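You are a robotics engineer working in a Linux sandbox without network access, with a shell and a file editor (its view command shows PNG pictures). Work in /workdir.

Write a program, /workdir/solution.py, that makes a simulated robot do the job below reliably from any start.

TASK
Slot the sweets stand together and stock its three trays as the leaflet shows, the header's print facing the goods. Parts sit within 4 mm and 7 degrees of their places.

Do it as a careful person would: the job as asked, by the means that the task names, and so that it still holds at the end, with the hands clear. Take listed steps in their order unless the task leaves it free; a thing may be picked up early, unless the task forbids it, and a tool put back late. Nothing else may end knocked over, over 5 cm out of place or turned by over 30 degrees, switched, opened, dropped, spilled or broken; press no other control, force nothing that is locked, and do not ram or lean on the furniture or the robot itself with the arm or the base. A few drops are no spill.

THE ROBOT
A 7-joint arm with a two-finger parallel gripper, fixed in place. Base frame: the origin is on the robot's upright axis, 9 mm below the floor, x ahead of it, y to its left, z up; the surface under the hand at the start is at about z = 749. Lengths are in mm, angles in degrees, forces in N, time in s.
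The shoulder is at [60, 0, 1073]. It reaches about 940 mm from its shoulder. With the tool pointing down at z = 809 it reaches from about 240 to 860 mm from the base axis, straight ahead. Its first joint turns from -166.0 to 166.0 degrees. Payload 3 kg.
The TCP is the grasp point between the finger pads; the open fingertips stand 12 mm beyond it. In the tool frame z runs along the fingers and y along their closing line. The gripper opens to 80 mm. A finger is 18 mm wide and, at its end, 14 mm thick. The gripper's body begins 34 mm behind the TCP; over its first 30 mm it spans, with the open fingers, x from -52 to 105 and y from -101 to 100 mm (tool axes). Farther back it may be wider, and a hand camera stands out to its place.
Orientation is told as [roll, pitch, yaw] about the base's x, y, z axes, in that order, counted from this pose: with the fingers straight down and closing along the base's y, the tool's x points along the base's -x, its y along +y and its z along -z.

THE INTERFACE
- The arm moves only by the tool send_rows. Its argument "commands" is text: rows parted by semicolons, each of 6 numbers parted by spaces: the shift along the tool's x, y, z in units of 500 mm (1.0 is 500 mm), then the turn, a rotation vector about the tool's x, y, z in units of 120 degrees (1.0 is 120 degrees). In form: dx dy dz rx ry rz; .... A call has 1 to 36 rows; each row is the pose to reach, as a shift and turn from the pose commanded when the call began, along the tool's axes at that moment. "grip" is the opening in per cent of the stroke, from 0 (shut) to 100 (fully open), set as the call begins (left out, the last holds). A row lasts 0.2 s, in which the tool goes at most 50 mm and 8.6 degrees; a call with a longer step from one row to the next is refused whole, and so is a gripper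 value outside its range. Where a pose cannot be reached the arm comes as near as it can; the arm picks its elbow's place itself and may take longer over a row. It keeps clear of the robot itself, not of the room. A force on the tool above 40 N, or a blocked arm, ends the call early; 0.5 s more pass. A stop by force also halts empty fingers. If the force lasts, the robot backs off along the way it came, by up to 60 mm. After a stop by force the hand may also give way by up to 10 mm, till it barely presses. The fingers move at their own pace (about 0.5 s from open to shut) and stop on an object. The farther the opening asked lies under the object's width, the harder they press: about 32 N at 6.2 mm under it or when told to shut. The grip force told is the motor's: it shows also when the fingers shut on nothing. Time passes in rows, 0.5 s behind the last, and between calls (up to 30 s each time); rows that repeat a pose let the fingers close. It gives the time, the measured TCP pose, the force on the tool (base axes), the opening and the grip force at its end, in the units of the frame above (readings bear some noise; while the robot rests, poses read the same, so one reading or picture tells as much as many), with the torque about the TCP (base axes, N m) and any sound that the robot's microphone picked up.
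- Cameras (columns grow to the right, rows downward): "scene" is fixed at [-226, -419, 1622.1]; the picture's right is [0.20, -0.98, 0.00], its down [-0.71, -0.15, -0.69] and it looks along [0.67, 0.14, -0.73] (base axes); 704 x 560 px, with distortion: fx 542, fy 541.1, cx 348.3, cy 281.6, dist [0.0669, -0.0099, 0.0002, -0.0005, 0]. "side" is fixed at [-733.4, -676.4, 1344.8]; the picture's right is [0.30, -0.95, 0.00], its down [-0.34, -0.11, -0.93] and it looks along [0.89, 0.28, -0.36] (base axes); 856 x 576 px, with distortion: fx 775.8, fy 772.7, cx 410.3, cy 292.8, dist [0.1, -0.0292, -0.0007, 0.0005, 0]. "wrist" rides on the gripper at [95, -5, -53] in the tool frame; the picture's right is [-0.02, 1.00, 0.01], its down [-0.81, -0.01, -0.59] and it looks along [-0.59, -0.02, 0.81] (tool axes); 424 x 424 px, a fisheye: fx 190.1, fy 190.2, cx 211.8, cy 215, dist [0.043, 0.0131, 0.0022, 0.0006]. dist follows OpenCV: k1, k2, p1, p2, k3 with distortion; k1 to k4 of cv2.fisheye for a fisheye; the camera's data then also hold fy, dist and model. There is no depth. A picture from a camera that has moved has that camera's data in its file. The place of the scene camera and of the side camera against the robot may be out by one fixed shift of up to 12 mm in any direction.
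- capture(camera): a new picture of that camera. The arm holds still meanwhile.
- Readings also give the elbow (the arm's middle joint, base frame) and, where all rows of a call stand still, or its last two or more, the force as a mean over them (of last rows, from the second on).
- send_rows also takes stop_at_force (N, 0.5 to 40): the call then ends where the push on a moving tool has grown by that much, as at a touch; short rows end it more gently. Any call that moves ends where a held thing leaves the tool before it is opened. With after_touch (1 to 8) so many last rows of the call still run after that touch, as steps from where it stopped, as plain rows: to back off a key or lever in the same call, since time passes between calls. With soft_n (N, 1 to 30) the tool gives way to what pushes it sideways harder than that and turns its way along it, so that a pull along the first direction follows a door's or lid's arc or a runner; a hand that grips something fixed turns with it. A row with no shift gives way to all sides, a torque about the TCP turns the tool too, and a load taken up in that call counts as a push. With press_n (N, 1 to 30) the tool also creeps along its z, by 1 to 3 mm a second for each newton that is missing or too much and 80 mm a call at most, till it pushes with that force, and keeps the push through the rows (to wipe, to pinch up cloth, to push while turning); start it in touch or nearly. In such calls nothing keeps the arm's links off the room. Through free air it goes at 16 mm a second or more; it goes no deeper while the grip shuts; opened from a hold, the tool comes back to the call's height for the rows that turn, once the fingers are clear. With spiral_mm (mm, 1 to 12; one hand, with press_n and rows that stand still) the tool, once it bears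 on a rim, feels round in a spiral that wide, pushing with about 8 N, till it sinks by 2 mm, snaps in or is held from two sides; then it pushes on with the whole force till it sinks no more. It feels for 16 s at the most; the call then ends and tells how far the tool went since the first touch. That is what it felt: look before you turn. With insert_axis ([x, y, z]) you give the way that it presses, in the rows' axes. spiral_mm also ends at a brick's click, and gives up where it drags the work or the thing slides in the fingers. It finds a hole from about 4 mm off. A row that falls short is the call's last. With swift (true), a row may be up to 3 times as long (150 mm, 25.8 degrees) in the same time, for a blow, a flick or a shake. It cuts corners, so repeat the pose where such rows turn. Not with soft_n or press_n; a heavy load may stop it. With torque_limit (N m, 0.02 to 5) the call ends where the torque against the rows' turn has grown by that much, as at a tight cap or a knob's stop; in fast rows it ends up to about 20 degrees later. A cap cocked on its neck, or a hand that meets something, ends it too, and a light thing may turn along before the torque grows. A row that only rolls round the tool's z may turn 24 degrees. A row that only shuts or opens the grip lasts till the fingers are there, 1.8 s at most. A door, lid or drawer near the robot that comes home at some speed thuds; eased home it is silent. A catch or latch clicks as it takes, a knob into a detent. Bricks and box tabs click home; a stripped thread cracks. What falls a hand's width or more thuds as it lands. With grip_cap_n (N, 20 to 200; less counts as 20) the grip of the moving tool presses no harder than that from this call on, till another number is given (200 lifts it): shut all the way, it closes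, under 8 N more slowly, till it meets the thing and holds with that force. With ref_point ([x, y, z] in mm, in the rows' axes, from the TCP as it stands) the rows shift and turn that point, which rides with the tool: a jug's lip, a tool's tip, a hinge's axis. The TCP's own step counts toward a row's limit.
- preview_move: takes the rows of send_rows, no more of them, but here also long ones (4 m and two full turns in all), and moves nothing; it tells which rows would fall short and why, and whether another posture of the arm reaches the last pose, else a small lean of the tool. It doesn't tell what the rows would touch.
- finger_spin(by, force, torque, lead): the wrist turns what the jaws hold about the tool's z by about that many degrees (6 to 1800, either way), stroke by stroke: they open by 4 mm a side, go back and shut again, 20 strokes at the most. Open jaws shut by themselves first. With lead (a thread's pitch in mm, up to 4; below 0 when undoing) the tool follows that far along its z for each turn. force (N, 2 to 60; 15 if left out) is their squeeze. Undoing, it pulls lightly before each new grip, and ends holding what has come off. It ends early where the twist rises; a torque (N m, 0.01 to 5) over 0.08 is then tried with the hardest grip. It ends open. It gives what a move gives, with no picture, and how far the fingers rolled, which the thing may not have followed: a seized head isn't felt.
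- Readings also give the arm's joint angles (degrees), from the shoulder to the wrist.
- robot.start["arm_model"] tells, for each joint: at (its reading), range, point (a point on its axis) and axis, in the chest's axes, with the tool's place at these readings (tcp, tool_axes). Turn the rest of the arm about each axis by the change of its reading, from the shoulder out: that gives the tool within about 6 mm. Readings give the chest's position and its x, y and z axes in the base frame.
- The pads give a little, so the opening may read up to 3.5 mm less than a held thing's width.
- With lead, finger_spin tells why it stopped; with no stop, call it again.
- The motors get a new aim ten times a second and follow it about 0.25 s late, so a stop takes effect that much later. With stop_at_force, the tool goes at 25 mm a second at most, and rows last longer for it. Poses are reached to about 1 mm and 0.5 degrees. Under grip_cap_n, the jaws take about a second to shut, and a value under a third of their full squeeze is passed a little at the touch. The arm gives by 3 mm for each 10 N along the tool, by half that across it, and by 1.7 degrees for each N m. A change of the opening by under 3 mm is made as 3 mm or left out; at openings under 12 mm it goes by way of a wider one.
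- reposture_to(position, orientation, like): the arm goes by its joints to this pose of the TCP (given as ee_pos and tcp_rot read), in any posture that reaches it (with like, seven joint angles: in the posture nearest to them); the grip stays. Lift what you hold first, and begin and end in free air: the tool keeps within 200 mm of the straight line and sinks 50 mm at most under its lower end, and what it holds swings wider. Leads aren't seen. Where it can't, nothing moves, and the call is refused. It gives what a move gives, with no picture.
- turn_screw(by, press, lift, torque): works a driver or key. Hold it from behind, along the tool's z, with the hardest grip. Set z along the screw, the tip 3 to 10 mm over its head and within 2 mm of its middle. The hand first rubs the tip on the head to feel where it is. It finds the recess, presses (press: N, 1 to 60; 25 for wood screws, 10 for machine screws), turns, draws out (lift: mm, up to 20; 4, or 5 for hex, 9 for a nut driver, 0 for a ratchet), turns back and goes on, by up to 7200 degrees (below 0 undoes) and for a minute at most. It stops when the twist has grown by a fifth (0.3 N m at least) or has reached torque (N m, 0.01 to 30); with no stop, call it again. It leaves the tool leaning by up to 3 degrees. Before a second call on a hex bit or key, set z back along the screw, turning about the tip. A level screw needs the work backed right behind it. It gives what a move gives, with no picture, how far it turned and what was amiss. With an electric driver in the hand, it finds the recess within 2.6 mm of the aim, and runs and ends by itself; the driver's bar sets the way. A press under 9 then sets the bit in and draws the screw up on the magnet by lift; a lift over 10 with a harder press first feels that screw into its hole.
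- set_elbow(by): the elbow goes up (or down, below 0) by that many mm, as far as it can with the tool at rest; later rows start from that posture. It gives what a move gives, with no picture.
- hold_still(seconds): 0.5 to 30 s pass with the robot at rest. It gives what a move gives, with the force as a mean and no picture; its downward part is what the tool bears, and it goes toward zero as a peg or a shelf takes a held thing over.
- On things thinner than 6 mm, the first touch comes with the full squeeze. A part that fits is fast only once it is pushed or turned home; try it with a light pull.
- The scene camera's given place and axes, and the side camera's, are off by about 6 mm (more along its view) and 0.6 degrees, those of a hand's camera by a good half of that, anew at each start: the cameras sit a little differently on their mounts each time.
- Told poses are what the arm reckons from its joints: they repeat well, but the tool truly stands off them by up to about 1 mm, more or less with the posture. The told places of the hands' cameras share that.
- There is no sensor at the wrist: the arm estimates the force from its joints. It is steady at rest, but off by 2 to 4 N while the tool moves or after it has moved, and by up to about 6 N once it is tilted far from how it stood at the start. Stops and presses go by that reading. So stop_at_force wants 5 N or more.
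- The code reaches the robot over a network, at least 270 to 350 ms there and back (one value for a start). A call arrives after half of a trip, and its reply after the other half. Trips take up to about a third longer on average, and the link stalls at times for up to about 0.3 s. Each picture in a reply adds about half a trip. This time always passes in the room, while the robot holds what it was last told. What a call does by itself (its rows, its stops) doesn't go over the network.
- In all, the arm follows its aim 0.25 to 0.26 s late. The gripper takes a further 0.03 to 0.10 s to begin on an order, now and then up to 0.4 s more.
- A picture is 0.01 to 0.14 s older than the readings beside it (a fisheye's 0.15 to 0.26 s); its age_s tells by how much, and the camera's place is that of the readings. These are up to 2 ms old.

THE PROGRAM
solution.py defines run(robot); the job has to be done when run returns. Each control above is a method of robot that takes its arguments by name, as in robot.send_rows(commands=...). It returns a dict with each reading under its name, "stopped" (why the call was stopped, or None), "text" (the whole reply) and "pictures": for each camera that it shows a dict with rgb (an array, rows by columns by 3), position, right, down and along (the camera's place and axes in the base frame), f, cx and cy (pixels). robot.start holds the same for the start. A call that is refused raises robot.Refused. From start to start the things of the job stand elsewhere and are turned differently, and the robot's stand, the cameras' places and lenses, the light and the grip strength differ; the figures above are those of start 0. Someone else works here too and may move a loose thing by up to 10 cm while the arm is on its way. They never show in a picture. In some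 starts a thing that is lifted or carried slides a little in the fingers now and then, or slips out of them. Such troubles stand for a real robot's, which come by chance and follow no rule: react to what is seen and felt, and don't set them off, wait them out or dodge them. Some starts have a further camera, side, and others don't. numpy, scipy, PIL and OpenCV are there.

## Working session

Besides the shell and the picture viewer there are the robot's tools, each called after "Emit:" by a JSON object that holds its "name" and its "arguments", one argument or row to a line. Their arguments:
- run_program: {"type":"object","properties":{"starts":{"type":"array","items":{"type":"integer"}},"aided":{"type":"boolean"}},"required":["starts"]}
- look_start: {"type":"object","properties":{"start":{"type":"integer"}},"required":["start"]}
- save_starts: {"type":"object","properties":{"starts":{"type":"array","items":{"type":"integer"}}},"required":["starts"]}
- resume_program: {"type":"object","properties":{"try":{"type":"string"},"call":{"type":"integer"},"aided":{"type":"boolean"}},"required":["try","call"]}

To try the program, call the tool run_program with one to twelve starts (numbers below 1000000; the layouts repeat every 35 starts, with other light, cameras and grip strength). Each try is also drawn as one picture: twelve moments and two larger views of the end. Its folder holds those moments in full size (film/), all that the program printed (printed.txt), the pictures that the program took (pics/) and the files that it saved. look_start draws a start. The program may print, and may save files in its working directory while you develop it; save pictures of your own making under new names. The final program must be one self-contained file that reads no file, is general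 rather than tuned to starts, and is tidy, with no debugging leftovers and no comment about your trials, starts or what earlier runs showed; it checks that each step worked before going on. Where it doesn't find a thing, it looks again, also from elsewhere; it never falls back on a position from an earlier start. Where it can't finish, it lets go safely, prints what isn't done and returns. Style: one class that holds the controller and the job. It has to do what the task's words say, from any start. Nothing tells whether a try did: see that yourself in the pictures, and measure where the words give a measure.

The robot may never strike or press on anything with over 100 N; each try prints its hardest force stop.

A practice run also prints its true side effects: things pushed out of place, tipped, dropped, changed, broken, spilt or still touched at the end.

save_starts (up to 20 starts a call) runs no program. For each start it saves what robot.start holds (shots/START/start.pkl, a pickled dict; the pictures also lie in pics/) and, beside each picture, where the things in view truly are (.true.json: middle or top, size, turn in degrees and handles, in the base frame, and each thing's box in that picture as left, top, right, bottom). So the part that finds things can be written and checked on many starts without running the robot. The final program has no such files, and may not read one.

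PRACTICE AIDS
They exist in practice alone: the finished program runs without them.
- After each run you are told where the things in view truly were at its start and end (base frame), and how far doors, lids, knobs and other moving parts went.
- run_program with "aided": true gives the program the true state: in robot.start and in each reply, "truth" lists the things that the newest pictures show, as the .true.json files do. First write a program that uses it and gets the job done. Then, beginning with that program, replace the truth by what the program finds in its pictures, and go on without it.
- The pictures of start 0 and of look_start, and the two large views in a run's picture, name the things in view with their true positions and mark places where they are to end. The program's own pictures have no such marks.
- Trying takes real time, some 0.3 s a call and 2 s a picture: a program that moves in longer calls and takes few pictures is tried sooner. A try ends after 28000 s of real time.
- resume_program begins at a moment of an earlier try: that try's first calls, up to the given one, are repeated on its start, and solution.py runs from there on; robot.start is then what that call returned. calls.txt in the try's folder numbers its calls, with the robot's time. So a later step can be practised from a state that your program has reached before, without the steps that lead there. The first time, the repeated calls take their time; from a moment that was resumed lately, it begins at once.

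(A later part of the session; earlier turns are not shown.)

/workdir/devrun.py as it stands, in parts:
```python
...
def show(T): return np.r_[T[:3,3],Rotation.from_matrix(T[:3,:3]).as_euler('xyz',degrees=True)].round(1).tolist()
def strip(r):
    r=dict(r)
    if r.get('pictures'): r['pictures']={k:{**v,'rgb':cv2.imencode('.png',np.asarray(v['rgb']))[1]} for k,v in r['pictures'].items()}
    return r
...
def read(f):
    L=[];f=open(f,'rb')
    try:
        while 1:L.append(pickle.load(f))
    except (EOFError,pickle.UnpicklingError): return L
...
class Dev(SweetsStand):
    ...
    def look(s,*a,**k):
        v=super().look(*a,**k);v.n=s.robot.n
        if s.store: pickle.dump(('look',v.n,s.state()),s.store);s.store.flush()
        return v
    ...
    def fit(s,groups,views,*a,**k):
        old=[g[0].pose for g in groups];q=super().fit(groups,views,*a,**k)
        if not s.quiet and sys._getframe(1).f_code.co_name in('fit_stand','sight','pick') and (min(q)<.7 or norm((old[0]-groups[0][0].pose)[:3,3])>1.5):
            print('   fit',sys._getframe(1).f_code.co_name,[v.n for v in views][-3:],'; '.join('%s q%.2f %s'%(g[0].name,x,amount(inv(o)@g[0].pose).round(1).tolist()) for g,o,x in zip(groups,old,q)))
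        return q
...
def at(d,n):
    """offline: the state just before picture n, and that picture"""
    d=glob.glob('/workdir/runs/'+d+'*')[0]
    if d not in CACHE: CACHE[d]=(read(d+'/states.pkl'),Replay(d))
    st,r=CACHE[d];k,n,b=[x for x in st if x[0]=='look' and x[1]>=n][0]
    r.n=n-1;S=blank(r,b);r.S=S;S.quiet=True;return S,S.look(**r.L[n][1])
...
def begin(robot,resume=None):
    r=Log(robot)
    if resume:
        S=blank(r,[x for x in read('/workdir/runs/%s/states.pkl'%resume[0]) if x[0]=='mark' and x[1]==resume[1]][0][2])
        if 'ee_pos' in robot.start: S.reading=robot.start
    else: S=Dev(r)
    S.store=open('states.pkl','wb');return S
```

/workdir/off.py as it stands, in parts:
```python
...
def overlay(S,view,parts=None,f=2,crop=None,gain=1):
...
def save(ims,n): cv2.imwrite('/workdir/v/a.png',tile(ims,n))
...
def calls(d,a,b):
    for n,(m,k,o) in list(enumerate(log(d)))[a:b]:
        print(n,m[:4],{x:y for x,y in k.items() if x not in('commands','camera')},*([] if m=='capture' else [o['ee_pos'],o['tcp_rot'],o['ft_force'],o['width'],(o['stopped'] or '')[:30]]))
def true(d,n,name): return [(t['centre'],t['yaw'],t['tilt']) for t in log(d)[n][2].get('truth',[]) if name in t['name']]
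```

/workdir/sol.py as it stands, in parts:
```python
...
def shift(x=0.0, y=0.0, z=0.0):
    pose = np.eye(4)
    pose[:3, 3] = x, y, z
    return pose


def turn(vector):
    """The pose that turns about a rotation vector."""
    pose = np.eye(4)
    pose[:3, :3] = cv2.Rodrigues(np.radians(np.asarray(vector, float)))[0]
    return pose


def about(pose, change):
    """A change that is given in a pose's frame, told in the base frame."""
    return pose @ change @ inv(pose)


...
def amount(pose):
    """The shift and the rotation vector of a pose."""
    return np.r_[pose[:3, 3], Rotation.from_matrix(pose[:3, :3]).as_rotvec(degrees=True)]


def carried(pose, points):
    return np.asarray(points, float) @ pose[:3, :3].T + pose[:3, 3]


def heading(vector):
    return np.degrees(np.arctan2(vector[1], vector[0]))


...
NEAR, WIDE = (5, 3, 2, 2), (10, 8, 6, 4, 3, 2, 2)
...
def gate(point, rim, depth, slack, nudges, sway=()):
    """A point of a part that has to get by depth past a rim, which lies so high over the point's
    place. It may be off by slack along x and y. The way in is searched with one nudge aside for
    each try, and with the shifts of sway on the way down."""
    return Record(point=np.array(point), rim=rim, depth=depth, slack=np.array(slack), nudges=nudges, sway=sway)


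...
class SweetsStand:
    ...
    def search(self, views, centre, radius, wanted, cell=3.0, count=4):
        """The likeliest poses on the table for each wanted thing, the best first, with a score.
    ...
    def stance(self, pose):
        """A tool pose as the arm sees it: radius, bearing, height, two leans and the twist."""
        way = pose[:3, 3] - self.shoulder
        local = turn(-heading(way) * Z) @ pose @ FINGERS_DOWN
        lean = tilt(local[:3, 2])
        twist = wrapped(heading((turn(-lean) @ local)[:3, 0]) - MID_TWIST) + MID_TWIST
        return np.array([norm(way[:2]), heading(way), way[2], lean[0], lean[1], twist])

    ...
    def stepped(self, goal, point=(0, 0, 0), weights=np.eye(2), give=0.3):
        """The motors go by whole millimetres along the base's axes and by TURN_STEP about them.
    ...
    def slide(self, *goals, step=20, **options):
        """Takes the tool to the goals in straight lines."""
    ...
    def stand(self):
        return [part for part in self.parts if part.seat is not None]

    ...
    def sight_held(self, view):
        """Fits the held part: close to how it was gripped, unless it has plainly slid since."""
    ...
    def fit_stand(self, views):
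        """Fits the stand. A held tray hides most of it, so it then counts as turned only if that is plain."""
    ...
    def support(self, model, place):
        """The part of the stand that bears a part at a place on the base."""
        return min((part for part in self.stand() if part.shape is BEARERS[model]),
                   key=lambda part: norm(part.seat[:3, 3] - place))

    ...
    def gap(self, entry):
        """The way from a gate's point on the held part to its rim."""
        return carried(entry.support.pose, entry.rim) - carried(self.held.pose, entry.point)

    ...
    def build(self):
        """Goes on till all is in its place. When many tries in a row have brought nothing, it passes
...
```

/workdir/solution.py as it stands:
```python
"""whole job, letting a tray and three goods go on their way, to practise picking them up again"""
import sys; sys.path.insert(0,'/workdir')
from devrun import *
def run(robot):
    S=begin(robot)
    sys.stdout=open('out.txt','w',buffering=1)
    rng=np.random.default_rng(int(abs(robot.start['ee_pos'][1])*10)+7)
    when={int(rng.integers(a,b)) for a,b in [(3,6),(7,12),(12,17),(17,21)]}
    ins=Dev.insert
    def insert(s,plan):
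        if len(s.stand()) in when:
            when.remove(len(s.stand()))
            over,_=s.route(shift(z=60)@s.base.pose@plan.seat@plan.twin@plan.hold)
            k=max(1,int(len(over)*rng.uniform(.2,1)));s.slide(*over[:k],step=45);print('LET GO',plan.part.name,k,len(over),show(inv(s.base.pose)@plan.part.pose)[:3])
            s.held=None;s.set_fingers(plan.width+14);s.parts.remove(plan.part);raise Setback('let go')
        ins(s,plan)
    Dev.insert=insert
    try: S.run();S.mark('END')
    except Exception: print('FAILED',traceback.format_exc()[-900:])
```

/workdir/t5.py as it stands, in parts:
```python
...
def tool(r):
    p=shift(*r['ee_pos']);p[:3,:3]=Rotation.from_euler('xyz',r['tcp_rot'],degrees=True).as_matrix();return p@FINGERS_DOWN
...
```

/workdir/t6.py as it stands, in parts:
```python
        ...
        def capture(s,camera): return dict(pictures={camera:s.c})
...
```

Emit:
{"name": "run_program", "arguments": {
  "starts": [2,5,11,14,21,27],
  "aided": true
}}

```text
start 2: the program ran to its end; ended at 3007 s after 1209 calls; force stops 4, the hardest at 51 N; side effects: none; picture: runs/041_start2/film.png
truly, at the start (base frame, mm): side board middle [615.0, 308.0, 825.0], turned -14.0 degrees; side board middle [647.0, 300.0, 825.0], turned -14.0 degrees; white stand tray middle [451.0, 300.0, 746.0], turned -111.0 degrees; mint gum pack middle [458.0, -384.0, 764.0], turned 22.0 degrees; mint gum pack middle [538.0, -435.0, 764.0], turned -41.0 degrees; lemon drop pack middle [356.0, 120.0, 764.0], turned 132.0 degrees; cherry drop pack middle [476.0, -285.0, 764.0], turned -66.0 degrees; cherry drop pack middle [261.0, -304.0, 764.0], turned -15.0 degrees; black stand tray middle [373.0, 376.0, 746.0], turned -108.0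 degrees; hazelnut tube middle [205.0, -454.0, 772.0], turned 29.0 degrees; peanut tube middle [341.0, -216.0, 772.0], turned 153.0 degrees; raisin tube middle [296.0, -77.0, 772.0], turned 155.0 degrees; peanut tube middle [277.0, -210.0, 772.0], turned 41.0 degrees; hazelnut tube middle [532.0, -282.0, 772.0], turned 158.0 degrees; brown stand tray middle [542.0, 263.0, 746.0], turned -97.0 degrees; rose delight pack middle [404.0, -537.0, 771.0], turned -137.0 degrees
truly, at the end (base frame, mm): side board middle [504.0, 77.0, 824.0], turned -111.0 degrees; side board middle [422.0, -136.0, 824.0], turned -111.0 degrees; white stand tray middle [405.0, -8.0, 774.0], turned -111.0 degrees; mint gum pack middle [435.0, 71.0, 797.0], turned 69.0 degrees; mint gum pack middle [421.0, 30.0, 797.0], turned 69.0 degrees; lemon drop pack middle [406.0, -8.0, 797.0], turned -111.0 degrees; cherry drop pack middle [376.0, -86.0, 797.0], turned 69.0 degrees; cherry drop pack middle [391.0, -47.0, 797.0], turned 69.0 degrees; black stand tray middle [451.0, -25.0, 802.0], turned -111.0 degrees; hazelnut tube middle [435.0, -80.0, 828.0], turned -13.0 degrees; peanut tube middle [465.0, 15.0, 833.0], turned 42.0 degrees; raisin tube middle [450.0, -25.0, 833.0], turned -45.0 degrees; peanut tube middle [239.0, -333.0, 772.0], turned 64.0 degrees; hazelnut tube middle [481.0, 54.0, 833.0], turned -33.0 degrees; brown stand tray middle [496.0, -43.0, 830.0], turned -111.0 degrees; rose delight pack middle [524.0, 31.0, 860.0], turned -111.0 degrees

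start 5: the program ran to its end; ended at 4051 s after 1632 calls; force stops 0; side effects: none; picture: runs/041_start5/film.png
truly, at the start (base frame, mm): side board middle [651.0, 311.0, 828.0], turned -18.0 degrees; side board middle [683.0, 301.0, 828.0], turned -18.0 degrees; white stand tray middle [601.0, 341.0, 747.0], turned 72.0 degrees; mint gum pack middle [339.0, 142.0, 765.0], turned -129.0 degrees; mint gum pack middle [325.0, -333.0, 765.0], turned 64.0 degrees; lemon drop pack middle [385.0, -353.0, 765.0], turned -102.0 degrees; cherry drop pack middle [316.0, 59.0, 765.0], turned 17.0 degrees; cherry drop pack middle [246.0, -307.0, 765.0], turned 39.0 degrees; black stand tray middle [393.0, 344.0, 747.0], turned 70.0 degrees; hazelnut tube middle [301.0, -268.0, 773.0], turned 106.0 degrees; peanut tube middle [598.0, -250.0, 773.0], turned -41.0 degrees; raisin tube middle [529.0, -275.0, 773.0], turned -55.0 degrees; peanut tube middle [565.0, -309.0, 773.0], turned -115.0 degrees; hazelnut tube middle [299.0, 4.0, 773.0], turned 113.0 degrees; brown stand tray middle [484.0, 350.0, 747.0], turned 71.0 degrees; rose delight pack middle [243.0, -431.0, 773.0], turned -56.0 degrees
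truly, at the end (base frame, mm): side board middle [556.0, 154.0, 827.0], turned 88.0 degrees; side board middle [548.0, -81.0, 827.0], turned 88.0 degrees; white stand tray middle [616.0, 35.0, 775.0], turned 88.0 degrees; mint gum pack middle [566.0, 93.0, 834.0], turned -83.0 degrees; mint gum pack middle [614.0, -52.0, 799.0], turned 88.0 degrees; lemon drop pack middle [619.0, 35.0, 800.0], turned -92.0 degrees; cherry drop pack middle [619.0, 122.0, 799.0], turned 89.0 degrees; cherry drop pack middle [621.0, 79.0, 800.0], turned -92.0 degrees; black stand tray middle [565.0, 37.0, 804.0], turned 88.0 degrees; hazelnut tube middle [563.0, -50.0, 836.0], turned -56.0 degrees; peanut tube middle [563.0, -7.0, 836.0], turned 17.0 degrees; raisin tube middle [596.0, 39.0, 828.0], turned -1.0 degrees; peanut tube middle [551.0, -300.0, 773.0], turned -108.0 degrees; hazelnut tube middle [299.0, 4.0, 773.0], turned 113.0 degrees; brown stand tray middle [516.0, 38.0, 833.0], turned 88.0 degrees; rose delight pack middle [243.0, -431.0, 773.0], turned -56.0 degrees

start 11: the program ran to its end; ended at 2305 s after 858 calls; force stops 0; side effects: none; picture: runs/041_start11/film.png
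truly, at the start (base frame, mm): side board middle [230.0, 793.0, 825.0], turned 46.0 degrees; side board middle [254.0, 818.0, 825.0], turned 46.0 degrees; white stand tray middle [34.0, 590.0, 742.0], turned -36.0 degrees; mint gum pack middle [532.0, 618.0, 761.0], turned 63.0 degrees; mint gum pack middle [811.0, 217.0, 761.0], turned 122.0 degrees; lemon drop pack middle [562.0, 399.0, 761.0], turned -105.0 degrees; cherry drop pack middle [558.0, 103.0, 761.0], turned 170.0 degrees; cherry drop pack middle [337.0, 370.0, 761.0], turned -89.0 degrees; black stand tray middle [141.0, 733.0, 742.0], turned -28.0 degrees; hazelnut tube middle [630.0, 240.0, 769.0], turned 87.0 degrees; peanut tube middle [724.0, 390.0, 769.0], turned -139.0 degrees; raisin tube middle [684.0, 126.0, 769.0], turned 166.0 degrees; peanut tube middle [765.0, 323.0, 769.0], turned -140.0 degrees; hazelnut tube middle [653.0, 73.0, 769.0], turned -85.0 degrees; brown stand tray middle [49.0, 688.0, 742.0], turned 147.0 degrees; rose delight pack middle [535.0, 273.0, 768.0], turned -144.0 degrees
truly, at the end (base frame, mm): side board middle [260.0, 858.0, 824.0], turned 108.0 degrees; side board middle [336.0, 630.0, 824.0], turned 108.0 degrees; white stand tray middle [360.0, 764.0, 771.0], turned 108.0 degrees; mint gum pack middle [488.0, 172.0, 761.0], turned 90.0 degrees; mint gum pack middle [811.0, 217.0, 761.0], turned 122.0 degrees; lemon drop pack middle [562.0, 399.0, 761.0], turned -105.0 degrees; cherry drop pack middle [558.0, 103.0, 761.0], turned 170.0 degrees; cherry drop pack middle [337.0, 370.0, 761.0], turned -89.0 degrees; black stand tray middle [310.0, 748.0, 801.0], turned 108.0 degrees; hazelnut tube middle [630.0, 240.0, 769.0], turned 87.0 degrees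; peanut tube middle [724.0, 390.0, 769.0], turned -139.0 degrees; raisin tube middle [684.0, 126.0, 769.0], turned 166.0 degrees; peanut tube middle [765.0, 323.0, 769.0], turned -140.0 degrees; hazelnut tube middle [653.0, 73.0, 769.0], turned -85.0 degrees; brown stand tray middle [262.0, 732.0, 830.0], turned -72.0 degrees; rose delight pack middle [535.0, 273.0, 768.0], turned -144.0 degrees

start 14: the program ran to its end; ended at 1695 s after 730 calls; force stops 0; side effects: none; picture: runs/041_start14/film.png
truly, at the start (base frame, mm): side board middle [487.0, 563.0, 836.0], turned 34.0 degrees; side board middle [515.0, 582.0, 836.0], turned 34.0 degrees; white stand tray middle [216.0, 527.0, 754.0], turned -61.0 degrees; mint gum pack middle [663.0, 5.0, 773.0], turned -45.0 degrees; mint gum pack middle [715.0, -160.0, 773.0], turned -28.0 degrees; lemon drop pack middle [557.0, -155.0, 773.0], turned -123.0 degrees; cherry drop pack middle [340.0, 143.0, 773.0], turned 84.0 degrees; cherry drop pack middle [789.0, -115.0, 773.0], turned 68.0 degrees; black stand tray middle [126.0, 506.0, 754.0], turned -66.0 degrees; hazelnut tube middle [707.0, 175.0, 781.0], turned -76.0 degrees; peanut tube middle [722.0, -4.0, 781.0], turned 166.0 degrees; raisin tube middle [419.0, -7.0, 781.0], turned -99.0 degrees; peanut tube middle [487.0, 87.0, 781.0], turned 27.0 degrees; hazelnut tube middle [350.0, 218.0, 781.0], turned -149.0 degrees; brown stand tray middle [290.0, 583.0, 754.0], turned -70.0 degrees; rose delight pack middle [588.0, 17.0, 780.0], turned 56.0 degrees
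truly, at the end (base frame, mm): side board middle [495.0, 157.0, 835.0], turned -80.0 degrees; side board middle [455.0, 389.0, 835.0], turned -80.0 degrees; white stand tray middle [413.0, 262.0, 783.0], turned -80.0 degrees; mint gum pack middle [397.0, 348.0, 807.0], turned -80.0 degrees; mint gum pack middle [405.0, 305.0, 807.0], turned 100.0 degrees; lemon drop pack middle [413.0, 261.0, 807.0], turned -80.0 degrees; cherry drop pack middle [420.0, 218.0, 807.0], turned 100.0 degrees; cherry drop pack middle [428.0, 176.0, 807.0], turned 100.0 degrees; black stand tray middle [462.0, 270.0, 812.0], turned -80.0 degrees; hazelnut tube middle [448.0, 355.0, 844.0], turned -86.0 degrees; peanut tube middle [455.0, 312.0, 844.0], turned 137.0 degrees; raisin tube middle [462.0, 270.0, 844.0], turned 72.0 degrees; peanut tube middle [469.0, 227.0, 844.0], turned -14.0 degrees; hazelnut tube middle [476.0, 185.0, 844.0], turned -109.0 degrees; brown stand tray middle [512.0, 279.0, 841.0], turned 100.0 degrees; rose delight pack middle [498.0, 358.0, 872.0], turned -80.0 degrees

start 21: the program ran to its end; ended at 2350 s after 939 calls; force stops 0; side effects: none; picture: runs/041_start21/film.png
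truly, at the start (base frame, mm): side board middle [485.0, 468.0, 840.0], turned 12.0 degrees; side board middle [518.0, 475.0, 840.0], turned 12.0 degrees; white stand tray middle [287.0, 443.0, 759.0], turned -77.0 degrees; mint gum pack middle [450.0, -89.0, 777.0], turned -109.0 degrees; mint gum pack middle [593.0, -81.0, 777.0], turned 4.0 degrees; lemon drop pack middle [659.0, -79.0, 777.0], turned -138.0 degrees; cherry drop pack middle [538.0, -98.0, 777.0], turned -14.0 degrees; cherry drop pack middle [304.0, -13.0, 777.0], turned -15.0 degrees; black stand tray middle [372.0, 443.0, 759.0], turned -72.0 degrees; hazelnut tube middle [677.0, 160.0, 785.0], turned 113.0 degrees; peanut tube middle [357.0, -36.0, 785.0], turned 40.0 degrees; raisin tube middle [694.0, -344.0, 785.0], turned -61.0 degrees; peanut tube middle [622.0, -184.0, 785.0], turned -95.0 degrees; hazelnut tube middle [446.0, -208.0, 785.0], turned -146.0 degrees; brown stand tray middle [228.0, 375.0, 759.0], turned -77.0 degrees; rose delight pack middle [385.0, -202.0, 785.0], turned 140.0 degrees
truly, at the end (base frame, mm): side board middle [441.0, 255.0, 839.0], turned 104.0 degrees; side board middle [497.0, 28.0, 839.0], turned 104.0 degrees; white stand tray middle [531.0, 157.0, 787.0], turned -76.0 degrees; mint gum pack middle [542.0, 115.0, 811.0], turned 104.0 degrees; mint gum pack middle [551.0, 74.0, 811.0], turned -76.0 degrees; lemon drop pack middle [531.0, 156.0, 811.0], turned -76.0 degrees; cherry drop pack middle [511.0, 240.0, 811.0], turned 104.0 degrees; cherry drop pack middle [520.0, 199.0, 811.0], turned 104.0 degrees; black stand tray middle [482.0, 145.0, 816.0], turned -76.0 degrees; hazelnut tube middle [503.0, 61.0, 847.0], turned -84.0 degrees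; peanut tube middle [473.0, 186.0, 847.0], turned 10.0 degrees; raisin tube middle [481.0, 145.0, 847.0], turned -144.0 degrees; peanut tube middle [493.0, 102.0, 847.0], turned -11.0 degrees; hazelnut tube middle [463.0, 229.0, 847.0], turned 53.0 degrees; brown stand tray middle [434.0, 133.0, 845.0], turned -76.0 degrees; rose delight pack middle [414.0, 211.0, 876.0], turned -76.0 degrees

start 27: the program ran to its end; ended at 2135 s after 888 calls; force stops 0; side effects: none; picture: runs/041_start27/film.png
truly, at the start (base frame, mm): side board middle [260.0, 762.0, 835.0], turned 64.0 degrees; side board middle [274.0, 791.0, 835.0], turned 64.0 degrees; white stand tray middle [166.0, 462.0, 757.0], turned 144.0 degrees; mint gum pack middle [651.0, 270.0, 775.0], turned -65.0 degrees; mint gum pack middle [660.0, 421.0, 775.0], turned -158.0 degrees; lemon drop pack middle [795.0, 207.0, 775.0], turned 176.0 degrees; cherry drop pack middle [614.0, 374.0, 775.0], turned -109.0 degrees; cherry drop pack middle [333.0, 336.0, 775.0], turned -175.0 degrees; black stand tray middle [65.0, 655.0, 757.0], turned 153.0 degrees; hazelnut tube middle [814.0, 352.0, 782.0], turned -133.0 degrees; peanut tube middle [576.0, 550.0, 782.0], turned -45.0 degrees; raisin tube middle [500.0, 343.0, 782.0], turned -57.0 degrees; peanut tube middle [424.0, 257.0, 782.0], turned 110.0 degrees; hazelnut tube middle [523.0, 210.0, 782.0], turned 21.0 degrees; brown stand tray middle [79.0, 768.0, 757.0], turned -30.0 degrees; rose delight pack middle [583.0, 270.0, 782.0], turned 115.0 degrees
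truly, at the end (base frame, mm): side board middle [498.0, 511.0, 834.0], turned -19.0 degrees; side board middle [285.0, 584.0, 834.0], turned -19.0 degrees; white stand tray middle [371.0, 490.0, 784.0], turned -19.0 degrees; mint gum pack middle [293.0, 516.0, 807.0], turned -19.0 degrees; mint gum pack middle [333.0, 503.0, 807.0], turned 161.0 degrees; lemon drop pack middle [372.0, 489.0, 807.0], turned 161.0 degrees; cherry drop pack middle [410.0, 477.0, 807.0], turned 161.0 degrees; cherry drop pack middle [450.0, 463.0, 807.0], turned 162.0 degrees; black stand tray middle [387.0, 535.0, 812.0], turned -19.0 degrees; hazelnut tube middle [466.0, 508.0, 842.0], turned -112.0 degrees; peanut tube middle [426.0, 521.0, 842.0], turned 167.0 degrees; raisin tube middle [386.0, 533.0, 843.0], turned -71.0 degrees; peanut tube middle [347.0, 549.0, 842.0], turned 32.0 degrees; hazelnut tube middle [308.0, 562.0, 842.0], turned 71.0 degrees; brown stand tray middle [403.0, 581.0, 840.0], turned -19.0 degrees; rose delight pack middle [406.0, 579.0, 864.0], turned -20.0 degrees
```

```bash
cd /workdir && for d in runs/041_*; do echo "## $d"; grep -E "LET GO|Setback|GONE|FOUND .*\[.+\]|fallen|ASIDE .* True|out \[|FAILED|Error|Not done|stocked|^  !.*limit" $d/out.txt | grep -v "let go" | sed 's/np.float64//g' | cut -c1-130 | uniq -c | head -24; tail -2 $d/out.txt | head -1 | cut -c1-150; done
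```

```text
## runs/041_start11
      1 ASIDE mint pack True
      1 LET GO black tray 8 15 [1.8, 172.9, 153.6]
      1    fallen [('black tray', (0.95)), ('black tray', (0.8))]
      1 Setback: the header does not go in
      1 GONE [('base', [376.0, 551.0])] 359
      1 Setback: the header does not go in
      1 GONE [('base', [443.0, 609.0]), ('rack', [274.0, 787.0])] 450
      1 GONE [('base', [443.0, 609.0])] 468
      1 GONE [('base', [443.0, 609.0])] 486
      1 Setback: the stand has moved
      1 GONE [('base', [444.0, 606.0])] 501
      1 GONE [('base', [444.0, 606.0])] 519
      1 GONE [('base', [444.0, 606.0])] 537
      1 Setback: the stand has moved
      1 GONE [('base', [441.0, 608.0])] 552
      1 GONE [('base', [441.0, 608.0])] 571
      1 GONE [('base', [441.0, 608.0])] 589
      1 Setback: the stand has moved
      1 GONE [('base', [440.0, 610.0])] 604
      1 GONE [('base', [440.0, 610.0])] 622
      1 GONE [('base', [440.0, 610.0])] 640
      1 Setback: the stand has moved
      1 GONE [('base', [441.0, 610.0])] 655
      1 GONE [('base', [441.0, 610.0])] 673
Not done: header, mint pack, mint pack, lemon pack, cherry pack, cherry pack, hazelnut tube, peanut tube, raisin tube, peanut tube, hazelnut tube, ros
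## runs/041_start14
      1 LET GO black tray 14 17 [-48.0, 76.2, 131.2]
      1    fallen [('black tray', (0.91))]
      1 LET GO cherry pack 13 23 [114.2, -175.0, 201.1]
      1 FOUND True [('cherry pack', [620.0, 119.5, 743.2, 0.0, 0.0, -5.0])]
      1 LET GO hazelnut tube 4 9 [-96.9, -0.6, 110.0]
      1 FOUND True [('hazelnut tube', [372.1, 252.9, 759.9, 0.6, 90.0, -169.3])]
      1 Setback: the peanut tube slipped out
      1 FOUND True [('peanut tube', [721.1, -6.7, 743.2, 0.0, 0.0, -0.0])]
      1 Setback: the raisin tube slipped out
      1 FOUND True [('raisin tube', [440.3, -2.3, 759.1, 0.7, 89.5, -45.8])]
      1 ASIDE raisin tube True
      1 ASIDE hazelnut tube True
      1 Setback: the hazelnut tube slipped out
      1 FOUND True [('hazelnut tube', [162.2, 470.2, 743.2, 0.0, 0.0, 0.0])]
      1 Setback: the pistachio pack slipped out
      1 FOUND True [('pistachio pack', [676.1, 336.7, 743.2, 0.0, 0.0, 16.5])]
      1 The stand is built and stocked.
The stand is built and stocked.
## runs/041_start2
      1 LET GO black tray 17 18 [-15.0, 23.8, 116.8]
      1    fallen [('black tray', (0.91))]
      1 LET GO cherry pack 4 17 [-72.1, -290.6, 87.8]
      1 FOUND True [('cherry pack', [290.9, -275.1, 736.5, 0.0, 0.0, 86.3])]
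      1 LET GO hazelnut tube 18 25 [52.2, -84.4, 236.3]
      1    fallen []
      1    fallen [('hazelnut tube', (0.89)), ('hazelnut tube', (0.9))]
      1    fallen []
      2 Setback: something is in the place of the peanut tube
      1   !712 [0.3, -2.1, 5.4] ['stops so far: 1, the hardest at 44 N', 'stopped in row 2: the force on the tool passed its limit at 44 N
      1 Setback: something is in the place of the peanut tube
      1   !763 [0.6, -1.0, 3.7] ['stops so far: 2, the hardest at 44 N', 'stopped in row 17: the force on the tool passed its limit at 40 
      1   !782 [-0.7, -0.8, 4.2] ['stops so far: 3, the hardest at 44 N', 'stopped in row 2: the force on the tool passed its limit at 42 
      1 Setback: something is in the place of the peanut tube
      1   !857 [-0.4, 0.2, 2.3] ['stops so far: 4, the hardest at 51 N', 'stopped in row 2: the force on the tool passed its limit at 51 N
      1 Setback: something is in the place of the peanut tube
      1 ASIDE pistachio pack True
      1 LET GO peanut tube 25 27 [-15.9, -63.3, 129.8]
      1 FOUND False [('peanut tube', [217.1, -47.1, 752.2, -0.1, 89.7, -13.7])]
      1    fallen [('hazelnut tube', (0.87))]
      2 ASIDE peanut tube True
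      3 Setback: something is in the place of the peanut tube
      1 Not done: peanut tube, hazelnut tube
Not done: peanut tube, hazelnut tube
## runs/041_start21
      1 ASIDE pistachio pack True
      1 ASIDE cherry pack True
      1 LET GO brown tray 4 15 [140.4, -249.2, 194.9]
      1 FOUND True [('brown tray', [274.0, 348.8, 748.8, 0.0, 0.0, 13.7])]
      1 Setback: the header slipped out
      1 LET GO mint pack 7 11 [-10.4, 135.7, 156.1]
      1 FOUND True [('mint pack', [472.1, -16.1, 759.5, 126.8, 89.3, 62.1])]
      1 ASIDE peanut tube True
      1    out [ 427.   -6. -289.   21.   12.  121.] [  6. -70.] 20.0
      1 FOUND True [('mint pack', [478.8, -85.9, 759.0, 129.4, 89.5, 64.4])]
      8 ASIDE hazelnut tube True
      1 LET GO peanut tube 11 14 [4.4, -119.7, 141.1]
      1 FOUND True [('peanut tube', [600.3, 352.5, 765.3, 180.0, 89.9, 44.7])]
      1 Setback: something is in the place of the hazelnut tube
      1 Setback: the pistachio pack slipped out
      1 GONE [('peanut tube', [601.0, 353.0])] 700
      1 FOUND True [('pistachio pack', [601.0, 307.6, 773.9, -90.2, 1.2, -122.3]), ('peanut tube', [575.2, 364.9, 765.1, 0.5, 89.8, -153.0
      1 ASIDE peanut tube True
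      1 Setback: the pistachio pack slipped out
      1 FOUND True [('pistachio pack', [612.1, 294.0, 773.7, -90.0, 0.4, -115.2])]
      1 ASIDE pistachio pack True
      1 ASIDE mint pack True
      1 LET GO mint pack 7 35 [55.3, 308.4, 87.6]
      1 FOUND True [('mint pack', [493.1, -171.4, 748.8, 0.0, 0.0, 28.8])]
The stand is built and stocked.
## runs/041_start27
      1 ASIDE pistachio pack True
      1 LET GO brown tray 24 31 [60.9, 82.7, 189.1]
      1    fallen [('brown tray', (0.94)), ('brown tray', (0.82))]
      1 Setback: the lemon pack slipped out
      1 FOUND True [('lemon pack', [797.1, 207.0, 747.0, 0.0, 0.0, 85.5])]
      1 LET GO lemon pack 18 22 [-54.2, -93.0, 101.6]
      1    fallen [('lemon pack', (0.96))]
      1 Setback: the raisin tube slipped out
      1 FOUND True [('raisin tube', [500.7, 343.3, 747.0, 0.0, 0.0, 0.0])]
      1 LET GO peanut tube 5 26 [53.7, -162.6, 119.7]
      1 FOUND True [('peanut tube', [568.3, 531.0, 763.4, -179.5, 89.6, 108.2])]
      1 ASIDE pistachio pack True
      1 ASIDE peanut tube True
      1 LET GO rose pack 29 33 [12.9, 11.0, 154.3]
      1    fallen [('rose pack', (0.98))]
      1 Setback: the rose pack slipped out
      1 FOUND True [('rose pack', [556.7, 432.0, 747.0, 0.0, 0.0, 52.9])]
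      3 Setback: something is in the place of the pistachio pack
      1 Setback: the pistachio pack slipped out
      1 FOUND True [('pistachio pack', [314.9, 350.2, 770.6, 89.9, 0.0, 97.0])]
      2 Setback: something is in the place of the pistachio pack
      1 Not done: pistachio pack, pistachio pack, rose pack
Not done: pistachio pack, pistachio pack, rose pack
## runs/041_start5
      1 Setback: the side board does not sit right
      1 GONE [('brown tray', [484.0, 350.0])] 206
      1 Setback: things have moved round the brown tray
      1 GONE [('brown tray', [484.0, 350.0])] 216
      1 FOUND True [('brown tray', [437.3, 318.4, 736.7, 0.0, 0.0, 161.5])]
      1 LET GO brown tray 13 14 [37.4, -23.8, 195.9]
      1    fallen [('brown tray', (0.88))]
      1 Setback: things have moved round the header
      1 LET GO mint pack 13 16 [-3.7, -12.4, 168.2]
      1    fallen [('mint pack', (0.91)), ('mint pack', (0.91))]
      2    fallen [('mint pack', (0.89)), ('mint pack', (0.89))]
      1 Setback: cannot get hold of the mint pack
      1    fallen [('mint pack', (0.86)), ('mint pack', (0.86))]
      1    fallen [('mint pack', (0.86)), ('mint pack', (0.87))]
      1    fallen [('mint pack', (0.92)), ('mint pack', (0.92))]
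      1 Setback: cannot get hold of the mint pack
      1    fallen [('mint pack', (0.91)), ('mint pack', (0.91))]
      1    fallen [('mint pack', (0.89)), ('mint pack', (0.89))]
      1    fallen [('mint pack', (0.91)), ('mint pack', (0.91))]
      1 Setback: cannot get hold of the mint pack
      1    fallen [('mint pack', (0.92)), ('mint pack', (0.92))]
      1    fallen [('mint pack', (0.89)), ('mint pack', (0.9))]
      1    fallen [('mint pack', (0.9)), ('mint pack', (0.91))]
      1 Setback: cannot get hold of the mint pack
Not done: header, mint pack, cherry pack, raisin tube, peanut tube, hazelnut tube, rose pack, pistachio pack, pistachio pack, rose pack
```

```bash
cd /workdir && sed -n '/== brown tray/,/GONE/p' runs/041_start11/out.txt | cut -c1-150 | grep -v "stopped in row.*: F'" | head -60
```

```text
== brown tray @222 t=521 cpu=102
   plan brown tray cost 3.9 open 17/10 rise 0.0 [0.0, 0.0, 15.0, 0.0, 0.0, 90.0] [688.0, 91.0, -326.0, -0.0, 0.0, 56.0]
   width 47.1 47.3 34.0
   gate [122   0] [0. 0.] True [ 0.2 -0.4 -5.7] 0.3
   gate [-122    0] [0. 0.] True [ 0.7 -0.3 -5.6] 1.9
   off [ 0.2  0.8 -0.5 -0.  -0.2  0.2] [2.4, -0.2, 6.8]
   sits white tray [1.08 0.98] [0.5 0.2 0. ] [ 0. -0.]
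   sits brown tray [1.06 0.96] [-0.1  0.6  0. ] [ 0. -0.]
   sits black tray [1.03 0.94] [-0.2  0.3 -0. ] [ 0. -0.]
== header @249 t=578 cpu=108
   plan header cost 28.1 open 18/10 rise 0.0 [0.0, 88.7, 89.7, 0.0, -12.0, -90.0] [811.0, 68.0, -247.0, 11.0, -5.0, 68.0]
   width 4.0 3.9 34.2
   gate [122   0] [0. 0.] True [ 0.2 -1.1 -3.1] 3.1
   gate [-122    0] [0. 0.] True [-0.5 -0.2 -5.2] 3.5
   SLID 267 [-0.1, 0.0, -0.3, 0.0, -1.8, 0.0]
   gate [122  25] [0. 0.] True [-0.1  0.3 -5.8] 4.0
   SLID 270 [-0.2, 0.0, -1.5, 0.1, -4.2, -0.1]
   gate [122  25] [0.  1.2] True [-0.8  1.3 -5.5] 0.9
   SLID 273 [-0.1, 0.1, -1.2, 0.0, -4.4, -0.0]
   gate [122  25] [ 0.  -1.2] True [-1.3 -2.1 -2.9] 4.9
   SLID 276 [-0.0, -0.0, -1.3, 0.1, -4.9, -0.1]
   gate [122  25] [0.7 0. ] True [ 0.7 -0.3 -4.8] 4.2
   SLID 279 [-0.1, -0.0, 1.0, -0.0, -3.4, 0.0]
   gate [122  25] [-0.7  0. ] True [ 0.2 -1.  -5.2] 3.4
   SLID 282 [1.0, -0.1, -5.4, 0.1, -7.6, -0.0]
   gate [122   0] [0. 0.] True [ 0.4 -0.4 -6.3] 2.3
   SLID 284 [-2.2, -0.1, 7.4, 0.0, 3.8, 0.1]
   gate [-122    0] [0. 0.] True [-0.8  0.5 -4.7] 1.9
   SLID 286 [1.3, 0.1, -5.9, 0.1, -3.4, -0.0]
   gate [122   0] [-0.   0.7] True [-1.   0.7 -5.2] 2.5
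   SLID 288 [-2.0, -0.2, 6.5, 0.0, 2.6, 0.0]
   gate [-122    0] [-0.   0.7] True [ 0.1  1.6 -5.2] 0.8
   SLID 290 [-0.1, -0.0, 0.4, -0.0, 2.9, 0.1]
   gate [122  25] [0.  2.4] False [-0.2  3.  -2.2] 7.1
   SLID 294 [0.9, 0.1, -5.2, 0.0, -5.4, -0.1]
   gate [122   0] [ 0.  -1.4] False [ 0.2 -1.9 -1. ] 2.4
   gate [122   0] [0.  1.4] False [ 1.7 -0.4  0.1] 3.6
   gate [122   0] [-0.  -0.3] False [ 1.1 -2.4  1.6] 3.4
   gate [122   0] [ 0.  -1.2] False [ 0.2 -2.5  1.1] 3.1
   SLID 306 [-0.1, 0.0, 0.5, 0.0, 1.0, 0.0]
   gate [122   0] [-0.   2.4] False [0.2 1.2 0.6] 2.2
   gate [122   0] [-0.  -2.3] False [-0.  -2.8  0.8] 3.0
   gate [122   0] [0. 1.] False [ 0.4 -0.2  0.8] 4.0
   gate [122   0] [-0.   1.1] False [-0.3  0.2  1.2] 3.1
   gate [122   0] [ 0.  -2.9] False [ 0.4 -4.3  2.7] 1.4
   gate [122   0] [0.  3.2] False [ 0.1  1.  -0.2] 0.9
   gate [122   0] [-0.  -1.7] False [-0.3 -4.   1.5] 2.7
   gate [122   0] [ 0.  -0.8] False [-0.2 -2.8 -0.7] 2.1
   gate [122   0] [-0.   3.1] False [-0.2  0.6  0.6] 3.8
   gate [122   0] [-0.  -3.8] False [-0.  -5.8  0.5] 2.8
   gate [122   0] [0.  2.6] False [0.5 1.5 0.5] 2.1
   SLID 339 [0.3, 0.0, -1.1, 0.1, -0.9, -0.0]
   gate [122   0] [-0.   0.2] False [-0.1 -1.   0.8] 3.3
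   gate [122   0] [ 0. -3.] False [ 0.3 -4.5 -0.1] 2.8
   gate [122   0] [-0.   4.4] False [ 0.3  2.6 -0.4] 3.3
Setback: the header does not go in
GONE [('base', [376.0, 551.0])] 359
```

```bash
cd /workdir && python3 - <<'EOF'
from off import *
d='041_start11';ims=[]
for n in (264,267,276,294):
    S,v=at(d,n);S.sight_held(v);S.fit_stand([v]);ims.append(overlay(S,v,parts=[p for p in S.stand() if p.shape is BOARD]+[S.held],f=2,crop=(100,60,320,400)))
    print(n,true(d,n,'board'),show(S.base.pose),[show(inv(S.base.pose)@p.pose) for p in S.stand()[1:3]],show(inv(S.base.pose)@S.held.pose))
save(ims,4)
print(S.scale,S.stance(S.tool).round())
calls(d,258,277)
EOF
```

```text
264 [([495.0, 455.0, 824.0], -41.0, 0), ([314.0, 614.0, 824.0], -41.0, 0)] [404.9, 533.6, 731.2, 0.0, 0.0, 48.5] [[-0.2, 120.7, 4.0, -0.2, -0.0, 0.0], [-0.1, -119.9, 3.9, 0.0, -0.0, -0.1]] [75.9, 0.1, 181.5, 1.6, 0.2, 0.3]
   SLID 267 [-0.1, 0.0, -0.3, 0.0, -1.8, 0.0]
267 [([496.0, 454.0, 824.0], -41.0, 1), ([314.0, 613.0, 824.0], -41.0, 0)] [405.0, 533.3, 731.3, 0.0, 0.0, 48.4] [[-0.2, 120.7, 4.0, -0.2, -0.0, 0.0], [-0.1, -119.9, 3.9, 0.0, -0.0, -0.1]] [75.7, -1.2, 175.5, 0.0, -0.2, 0.0]
   SLID 276 [-0.0, -0.0, -1.3, 0.1, -4.9, -0.1]
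276 [([497.0, 453.0, 824.0], -41.0, 2), ([316.0, 612.0, 824.0], -41.0, 2)] [405.5, 532.7, 731.2, 0.0, 0.0, 48.4] [[-0.2, 120.7, 4.0, -0.2, -0.0, 0.0], [-0.1, -119.9, 3.9, 0.0, -0.0, -0.1]] [75.4, -7.8, 166.0, -3.4, -0.2, -0.3]
   SLID 294 [0.9, 0.1, -5.2, 0.0, -5.4, -0.1]
294 [([483.0, 462.0, 824.0], -40.0, 2), ([299.0, 616.0, 824.0], -40.0, 1)] [391.7, 538.2, 731.6, 0.0, 0.0, 50.1] [[-0.2, 120.7, 4.0, -0.2, -0.0, 0.0], [-0.1, -119.9, 3.9, 0.0, -0.0, -0.1]] [75.2, -6.8, 174.1, -3.6, 0.2, -0.2]
0.9854299732343637 [ 724.   64.  -90.   10.   -3. -105.]
258 send {} [385.8, 641.7, 1030.0] [0.4, -9.6, -41.2] [0.8, -1.3, 0.8] 4.0 
259 send {} [384.6, 641.0, 1028.8] [-0.2, -9.8, -41.6] [1.4, -0.9, 0.7] 4.0 
260 capt {}
261 send {} [390.0, 647.1, 1028.0] [-0.1, -9.7, -41.1] [1.6, -1.4, 1.2] 4.0 
262 send {'stop_at_force': 9} [391.2, 648.1, 1013.1] [-0.1, -9.7, -41.1] [0.4, -1.2, 2.3] 4.0 
263 capt {}
264 send {'stop_at_force': 11.0} [390.5, 647.5, 1003.6] [-0.1, -10.3, -41.1] [0.8, -1.6, 3.1] 4.0 
265 capt {}
266 send {'stop_at_force': 11.0} [389.7, 647.2, 995.3] [0.2, -9.9, -41.5] [1.9, -1.7, 3.5] 4.0 
267 capt {}
268 send {'stop_at_force': 11.0} [389.4, 647.4, 981.2] [0.4, -7.7, -41.6] [2.1, -1.4, 1.9] 4.0 
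269 send {'stop_at_force': 11.0} [390.3, 646.4, 979.6] [0.4, -7.5, -41.5] [1.7, -1.5, 4.0] 4.0 
270 capt {}
271 send {'stop_at_force': 11.0} [390.8, 646.6, 979.0] [0.2, -3.5, -41.3] [1.4, -0.2, 0.3] 4.0 
272 send {'stop_at_force': 11.0} [389.6, 647.3, 976.9] [0.2, -3.7, -41.7] [2.8, -1.2, 0.9] 4.0 
273 capt {}
274 send {'stop_at_force': 11.0} [391.0, 646.6, 978.2] [0.4, 0.4, -41.9] [1.0, -1.5, 2.9] 4.0 
275 send {'stop_at_force': 11.0} [391.3, 645.8, 976.5] [0.5, 0.2, -42.0] [0.9, -1.3, 4.9] 4.0 
276 capt {}
```

View /workdir/v/a.png

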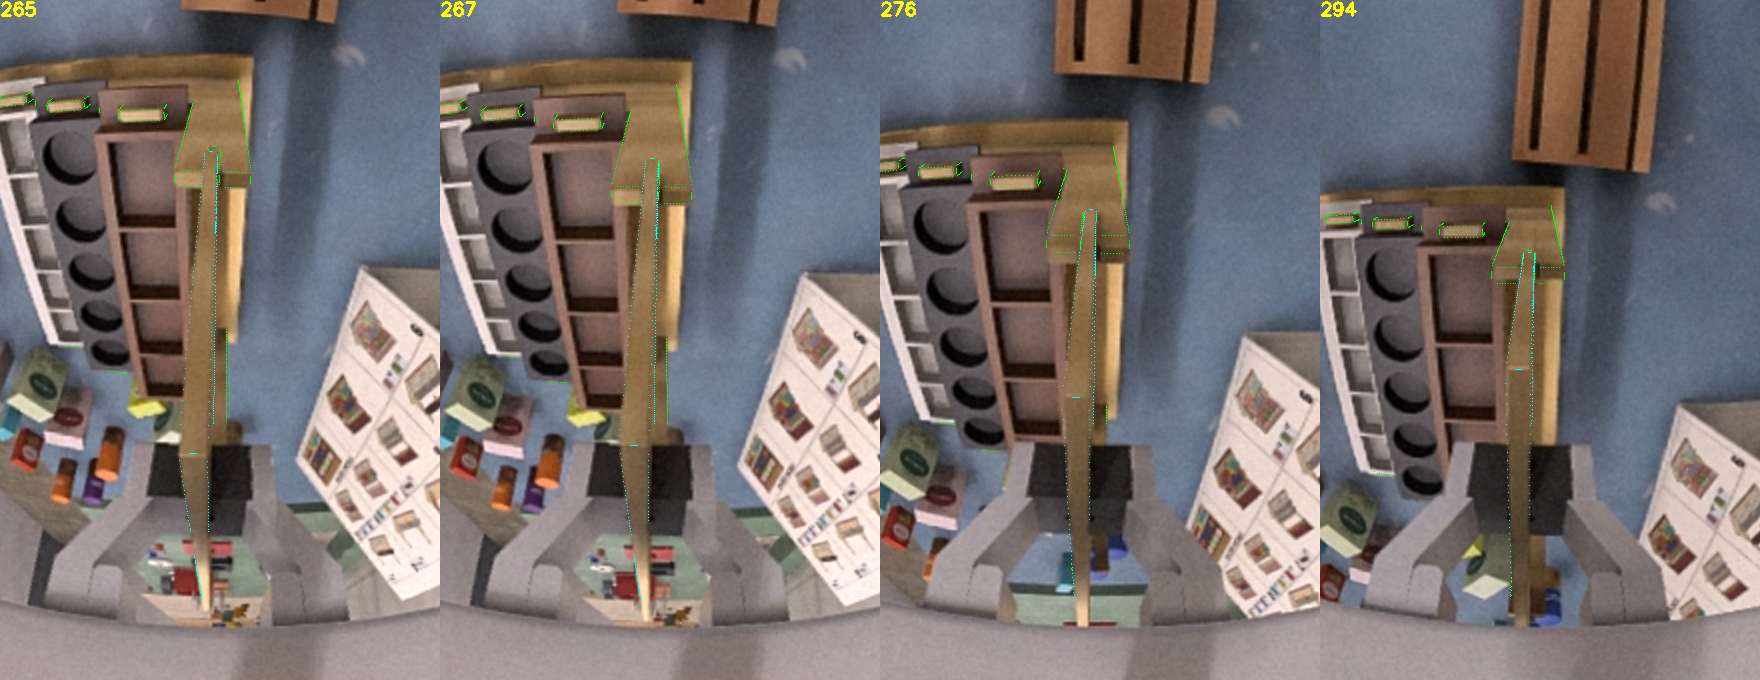

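```bash
cd /workdir && python3 - <<'EOF'
import glob,re
for f in sorted(glob.glob('runs/02[26]_*/out.txt')+glob.glob('runs/03[06]_*/out.txt')+glob.glob('runs/041_*/out.txt')):
    t=open(f).read()
    for b in t.split('== header')[1:2]:
        b=b.split('\n== ')[0];m=re.search(r'plan header.*?\[(.*?)\] \[(.*?)\]',b)
        if not m: continue
        h=[float(x) for x in m[1].split(',')];o=[]
        for l in b.split('\n'):
            g=re.search(r'gate \[ *(-?\d+) +(\d+)\] .*?(True|False) \[(.*?)\]',l)
            if g: o.append('%d%s%.1f'%(1+(g[1][0]=='-')+2*(g[2]!='0'),':' if g[3]=='True' else 'x',-float(g[4].split()[2])))
            elif 'SLID' in l: o.append('S'+l.split(',')[4].strip())
            elif 'Setback' in l: o.append('SB')
        print(f[5:-8].replace('start',''),int(h[1]*h[5]/90),' '.join(o[:16]))
EOF
```

```text
022_16 28 1:4.8 2:4.6 3x1.5 S-1.2 3x1.3 3x1.7 3x1.6 3x1.5 3x1.7 3x2.0 3x1.9 3x1.9 3x1.9 3x2.0 3x2.1 3x2.4
022_17 56 1:4.5 2:5.6 3:4.3 4:6.1
022_18 27 S-1.0 1:5.3 2:5.4 3x2.5 S-2.9 3x-0.0 3x0.5 3x0.7 3x1.0 3x1.4 3x1.2 3x1.7 3x1.3 3x1.6 3x1.8 3:3.0
022_19 -28 1:5.3 2:5.8 3:5.1 S-2.0 3:4.9 4:6.0
022_20 0 S0.0 1:4.8 2:5.6 3:4.6 4:5.2
022_21 28 1:5.3 2:5.0 3:5.0 4:4.7
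022_22 28 1:4.4 2:4.5 S0.2 2:6.0 3:7.6 4:5.0
022_23 0 SB
022_24 88 S-1.3 S0.6 1:5.5 2:4.5 3:6.3 4:4.8
022_25 29 S0.4 1:5.1 S0.2 2:3.4 S-2.8 3:4.0 S-2.5 3:6.5 4x-1.2 4x-2.3 S-3.5 3:4.5 S-3.1 3:5.5 4:6.3
026_26 -56 1:5.0 2:5.3 S-0.9 3:3.5 S-4.1 3:4.3 4:5.0
026_27 -27 S0.7 1:4.3 2:6.5 S-1.0 3:5.6 4:3.7
026_28 28 S-0.3 1:5.0 2:6.6 3:4.1 4:5.4
026_29 -59 
026_30 58 SB
026_31 -59 1:4.2 2:5.5 S-1.8 3:4.8 S-2.2 3:5.6 S-1.9 3:4.7 S-1.1 3:4.1 S-0.6 3:5.6 S-0.7 4:4.9
026_32 -59 1:3.5 2:6.6 S-1.6 3:5.1 S-2.7 3:4.3 S-1.5 3:4.5 4:5.1
026_33 0 S-0.3 1:4.3 2:4.8 S-1.0 3:4.9 S-1.8 3:5.4 S0.0 4:6.2
026_34 83 SB
030_185 -55 1:4.3 2:4.9 3:3.9 S-1.8 3:4.0 S-1.8 3:5.8 S-2.3 3:4.8 S-1.9 3:3.8 S-1.4 3:5.7 S-1.1 4:4.3
030_186 -88 1:4.6 2:4.9 S-2.1 3:5.8 S-2.8 3:3.7 3:4.5 S-1.5 3:4.3 4:5.1
030_187 28 SB SB
030_188 28 S-0.3 1:4.4 2:6.1 3:3.9 4:5.3
030_189 29 S-1.8 1:4.2 2:3.9 3:3.2 S-0.6 3:4.0 4x-5.6 S2.5 4x-10.5 4:4.6
030_190 -55 1:5.8 2:5.3 S0.4 3:3.3 S-2.0 3:4.8 S-0.2 4:5.2
030_210 57 S0.9 1:4.3 2:2.9 3:4.2 4:5.4
030_218 0 S0.2 1:5.6 2:5.4 3:5.3 4x-3.9 4:4.0
030_219 89 1:4.7 2:5.1 3:5.2 4:5.6
036_18 27 
036_19 -28 
036_25 29 
036_26 -56 
041_11 -88 1:3.1 2:5.2 S-1.8 3:5.8 S-4.2 3:5.5 S-4.4 3:2.9 S-4.9 3:4.8 S-3.4 3:5.2 S-7.6 1:6.3 S3.8 2:4.7
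041_14 29 S-1.3 1:3.4 2:4.8 3x2.7 S-5.0 3x2.5 S-5.0 3:2.8 S-3.8 3:4.6 S-4.3 3:5.1 4:5.7
041_2 28 1:5.9 2:4.0 3:5.9 4:5.8
041_21 28 SB
041_27 -27 S0.5 1:3.9 2:4.9 3:4.3 4x0.6 S-4.5 3:6.1 4:6.1
041_5 28 1:5.7 2:5.1 3:5.4 4:5.6 SB
```

```bash
cd /workdir
cat > stub_hd.py <<'EOF'
"""maps the window of the header's far notch"""
import sys; sys.path.insert(0,'/workdir')
from devrun import *
CASES=[('041_start11',249)]
def run(robot):
    S=begin(robot,CASES[0])
    sys.stdout=open('out.txt','w',buffering=1);S.quiet=True
    def free(s,v):
        p=s.held;fr=shift(*s.tool[:3,3])@turn((heading(s.tool[:3,1])-90)*Z);g=s.tool@s.grip;R=[]
        for a in (0,1.5,-1.5,-3):
            p.pose=about(fr,turn(a*Y))@g;R.append((s.fit([[p]],[v],(0,.25,.3,.1,4,.1),NEAR,fr)[0],p.pose))
        q,p.pose=max(R,key=lambda x:x[0]);a=amount(inv(s.tool)@p.pose@inv(s.grip))[4];s.grip=inv(s.tool)@p.pose;return round(a,2)
    def enter(s,e,tipped):
        p=s.held;tipped=tipped@turn(2*X*np.sign(tipped[2,1]))
        for dy in (0,1,2,3,0,-1,-2,-3,0):
            v=s.look();a0=free(s,v);s.fit_stand([v])
            point=carried(inv(s.tool)@p.pose,e.point);goal=s.base.pose@tipped@inv(p.pose)@s.tool
            target=carried(e.support.pose,e.rim)+s.base.pose[:3,1]*dy+4*Z
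            above=s.stepped(shift(*target-carried(goal,point))@goal,point,(s.base.pose[:2,:2]/e.gate.slack).T,(.5,.5,.3))
            s.slide(above,above,step=3);g0=-s.gap(e)@s.base.pose[:3,:3];T=s.tool
            s.slide(shift(z=-13)@s.tool,step=2.1,stop_at_force=11);g1=-s.gap(e)@s.base.pose[:3,:3]
            give=amount(inv(T)@s.tool)[4];f=s.reading['ft_force'][2]
            a1=free(s,s.look());g2=-s.gap(e)@s.base.pose[:3,:3]
            tr=[(carried(inv(s.base.pose),t['centre'])[1].round(1),t['tilt']) for t in s.robot.capture(camera='scene')['truth'] if 'board' in t['name']]
            print(dy,a0,g0.round(1),g1.round(1),'give %.2f'%give,f,'turn',a1,g2.round(1),np.array(tr).tolist())
            s.slide(shift(z=16)@s.tool,step=4)
        raise End
    Dev.enter=enter
    try: S.build()
    except End: pass
    except Exception: print('FAILED',traceback.format_exc()[-900:])
EOF
cp stub_hd.py solution.py
```

```text
(no output)
```

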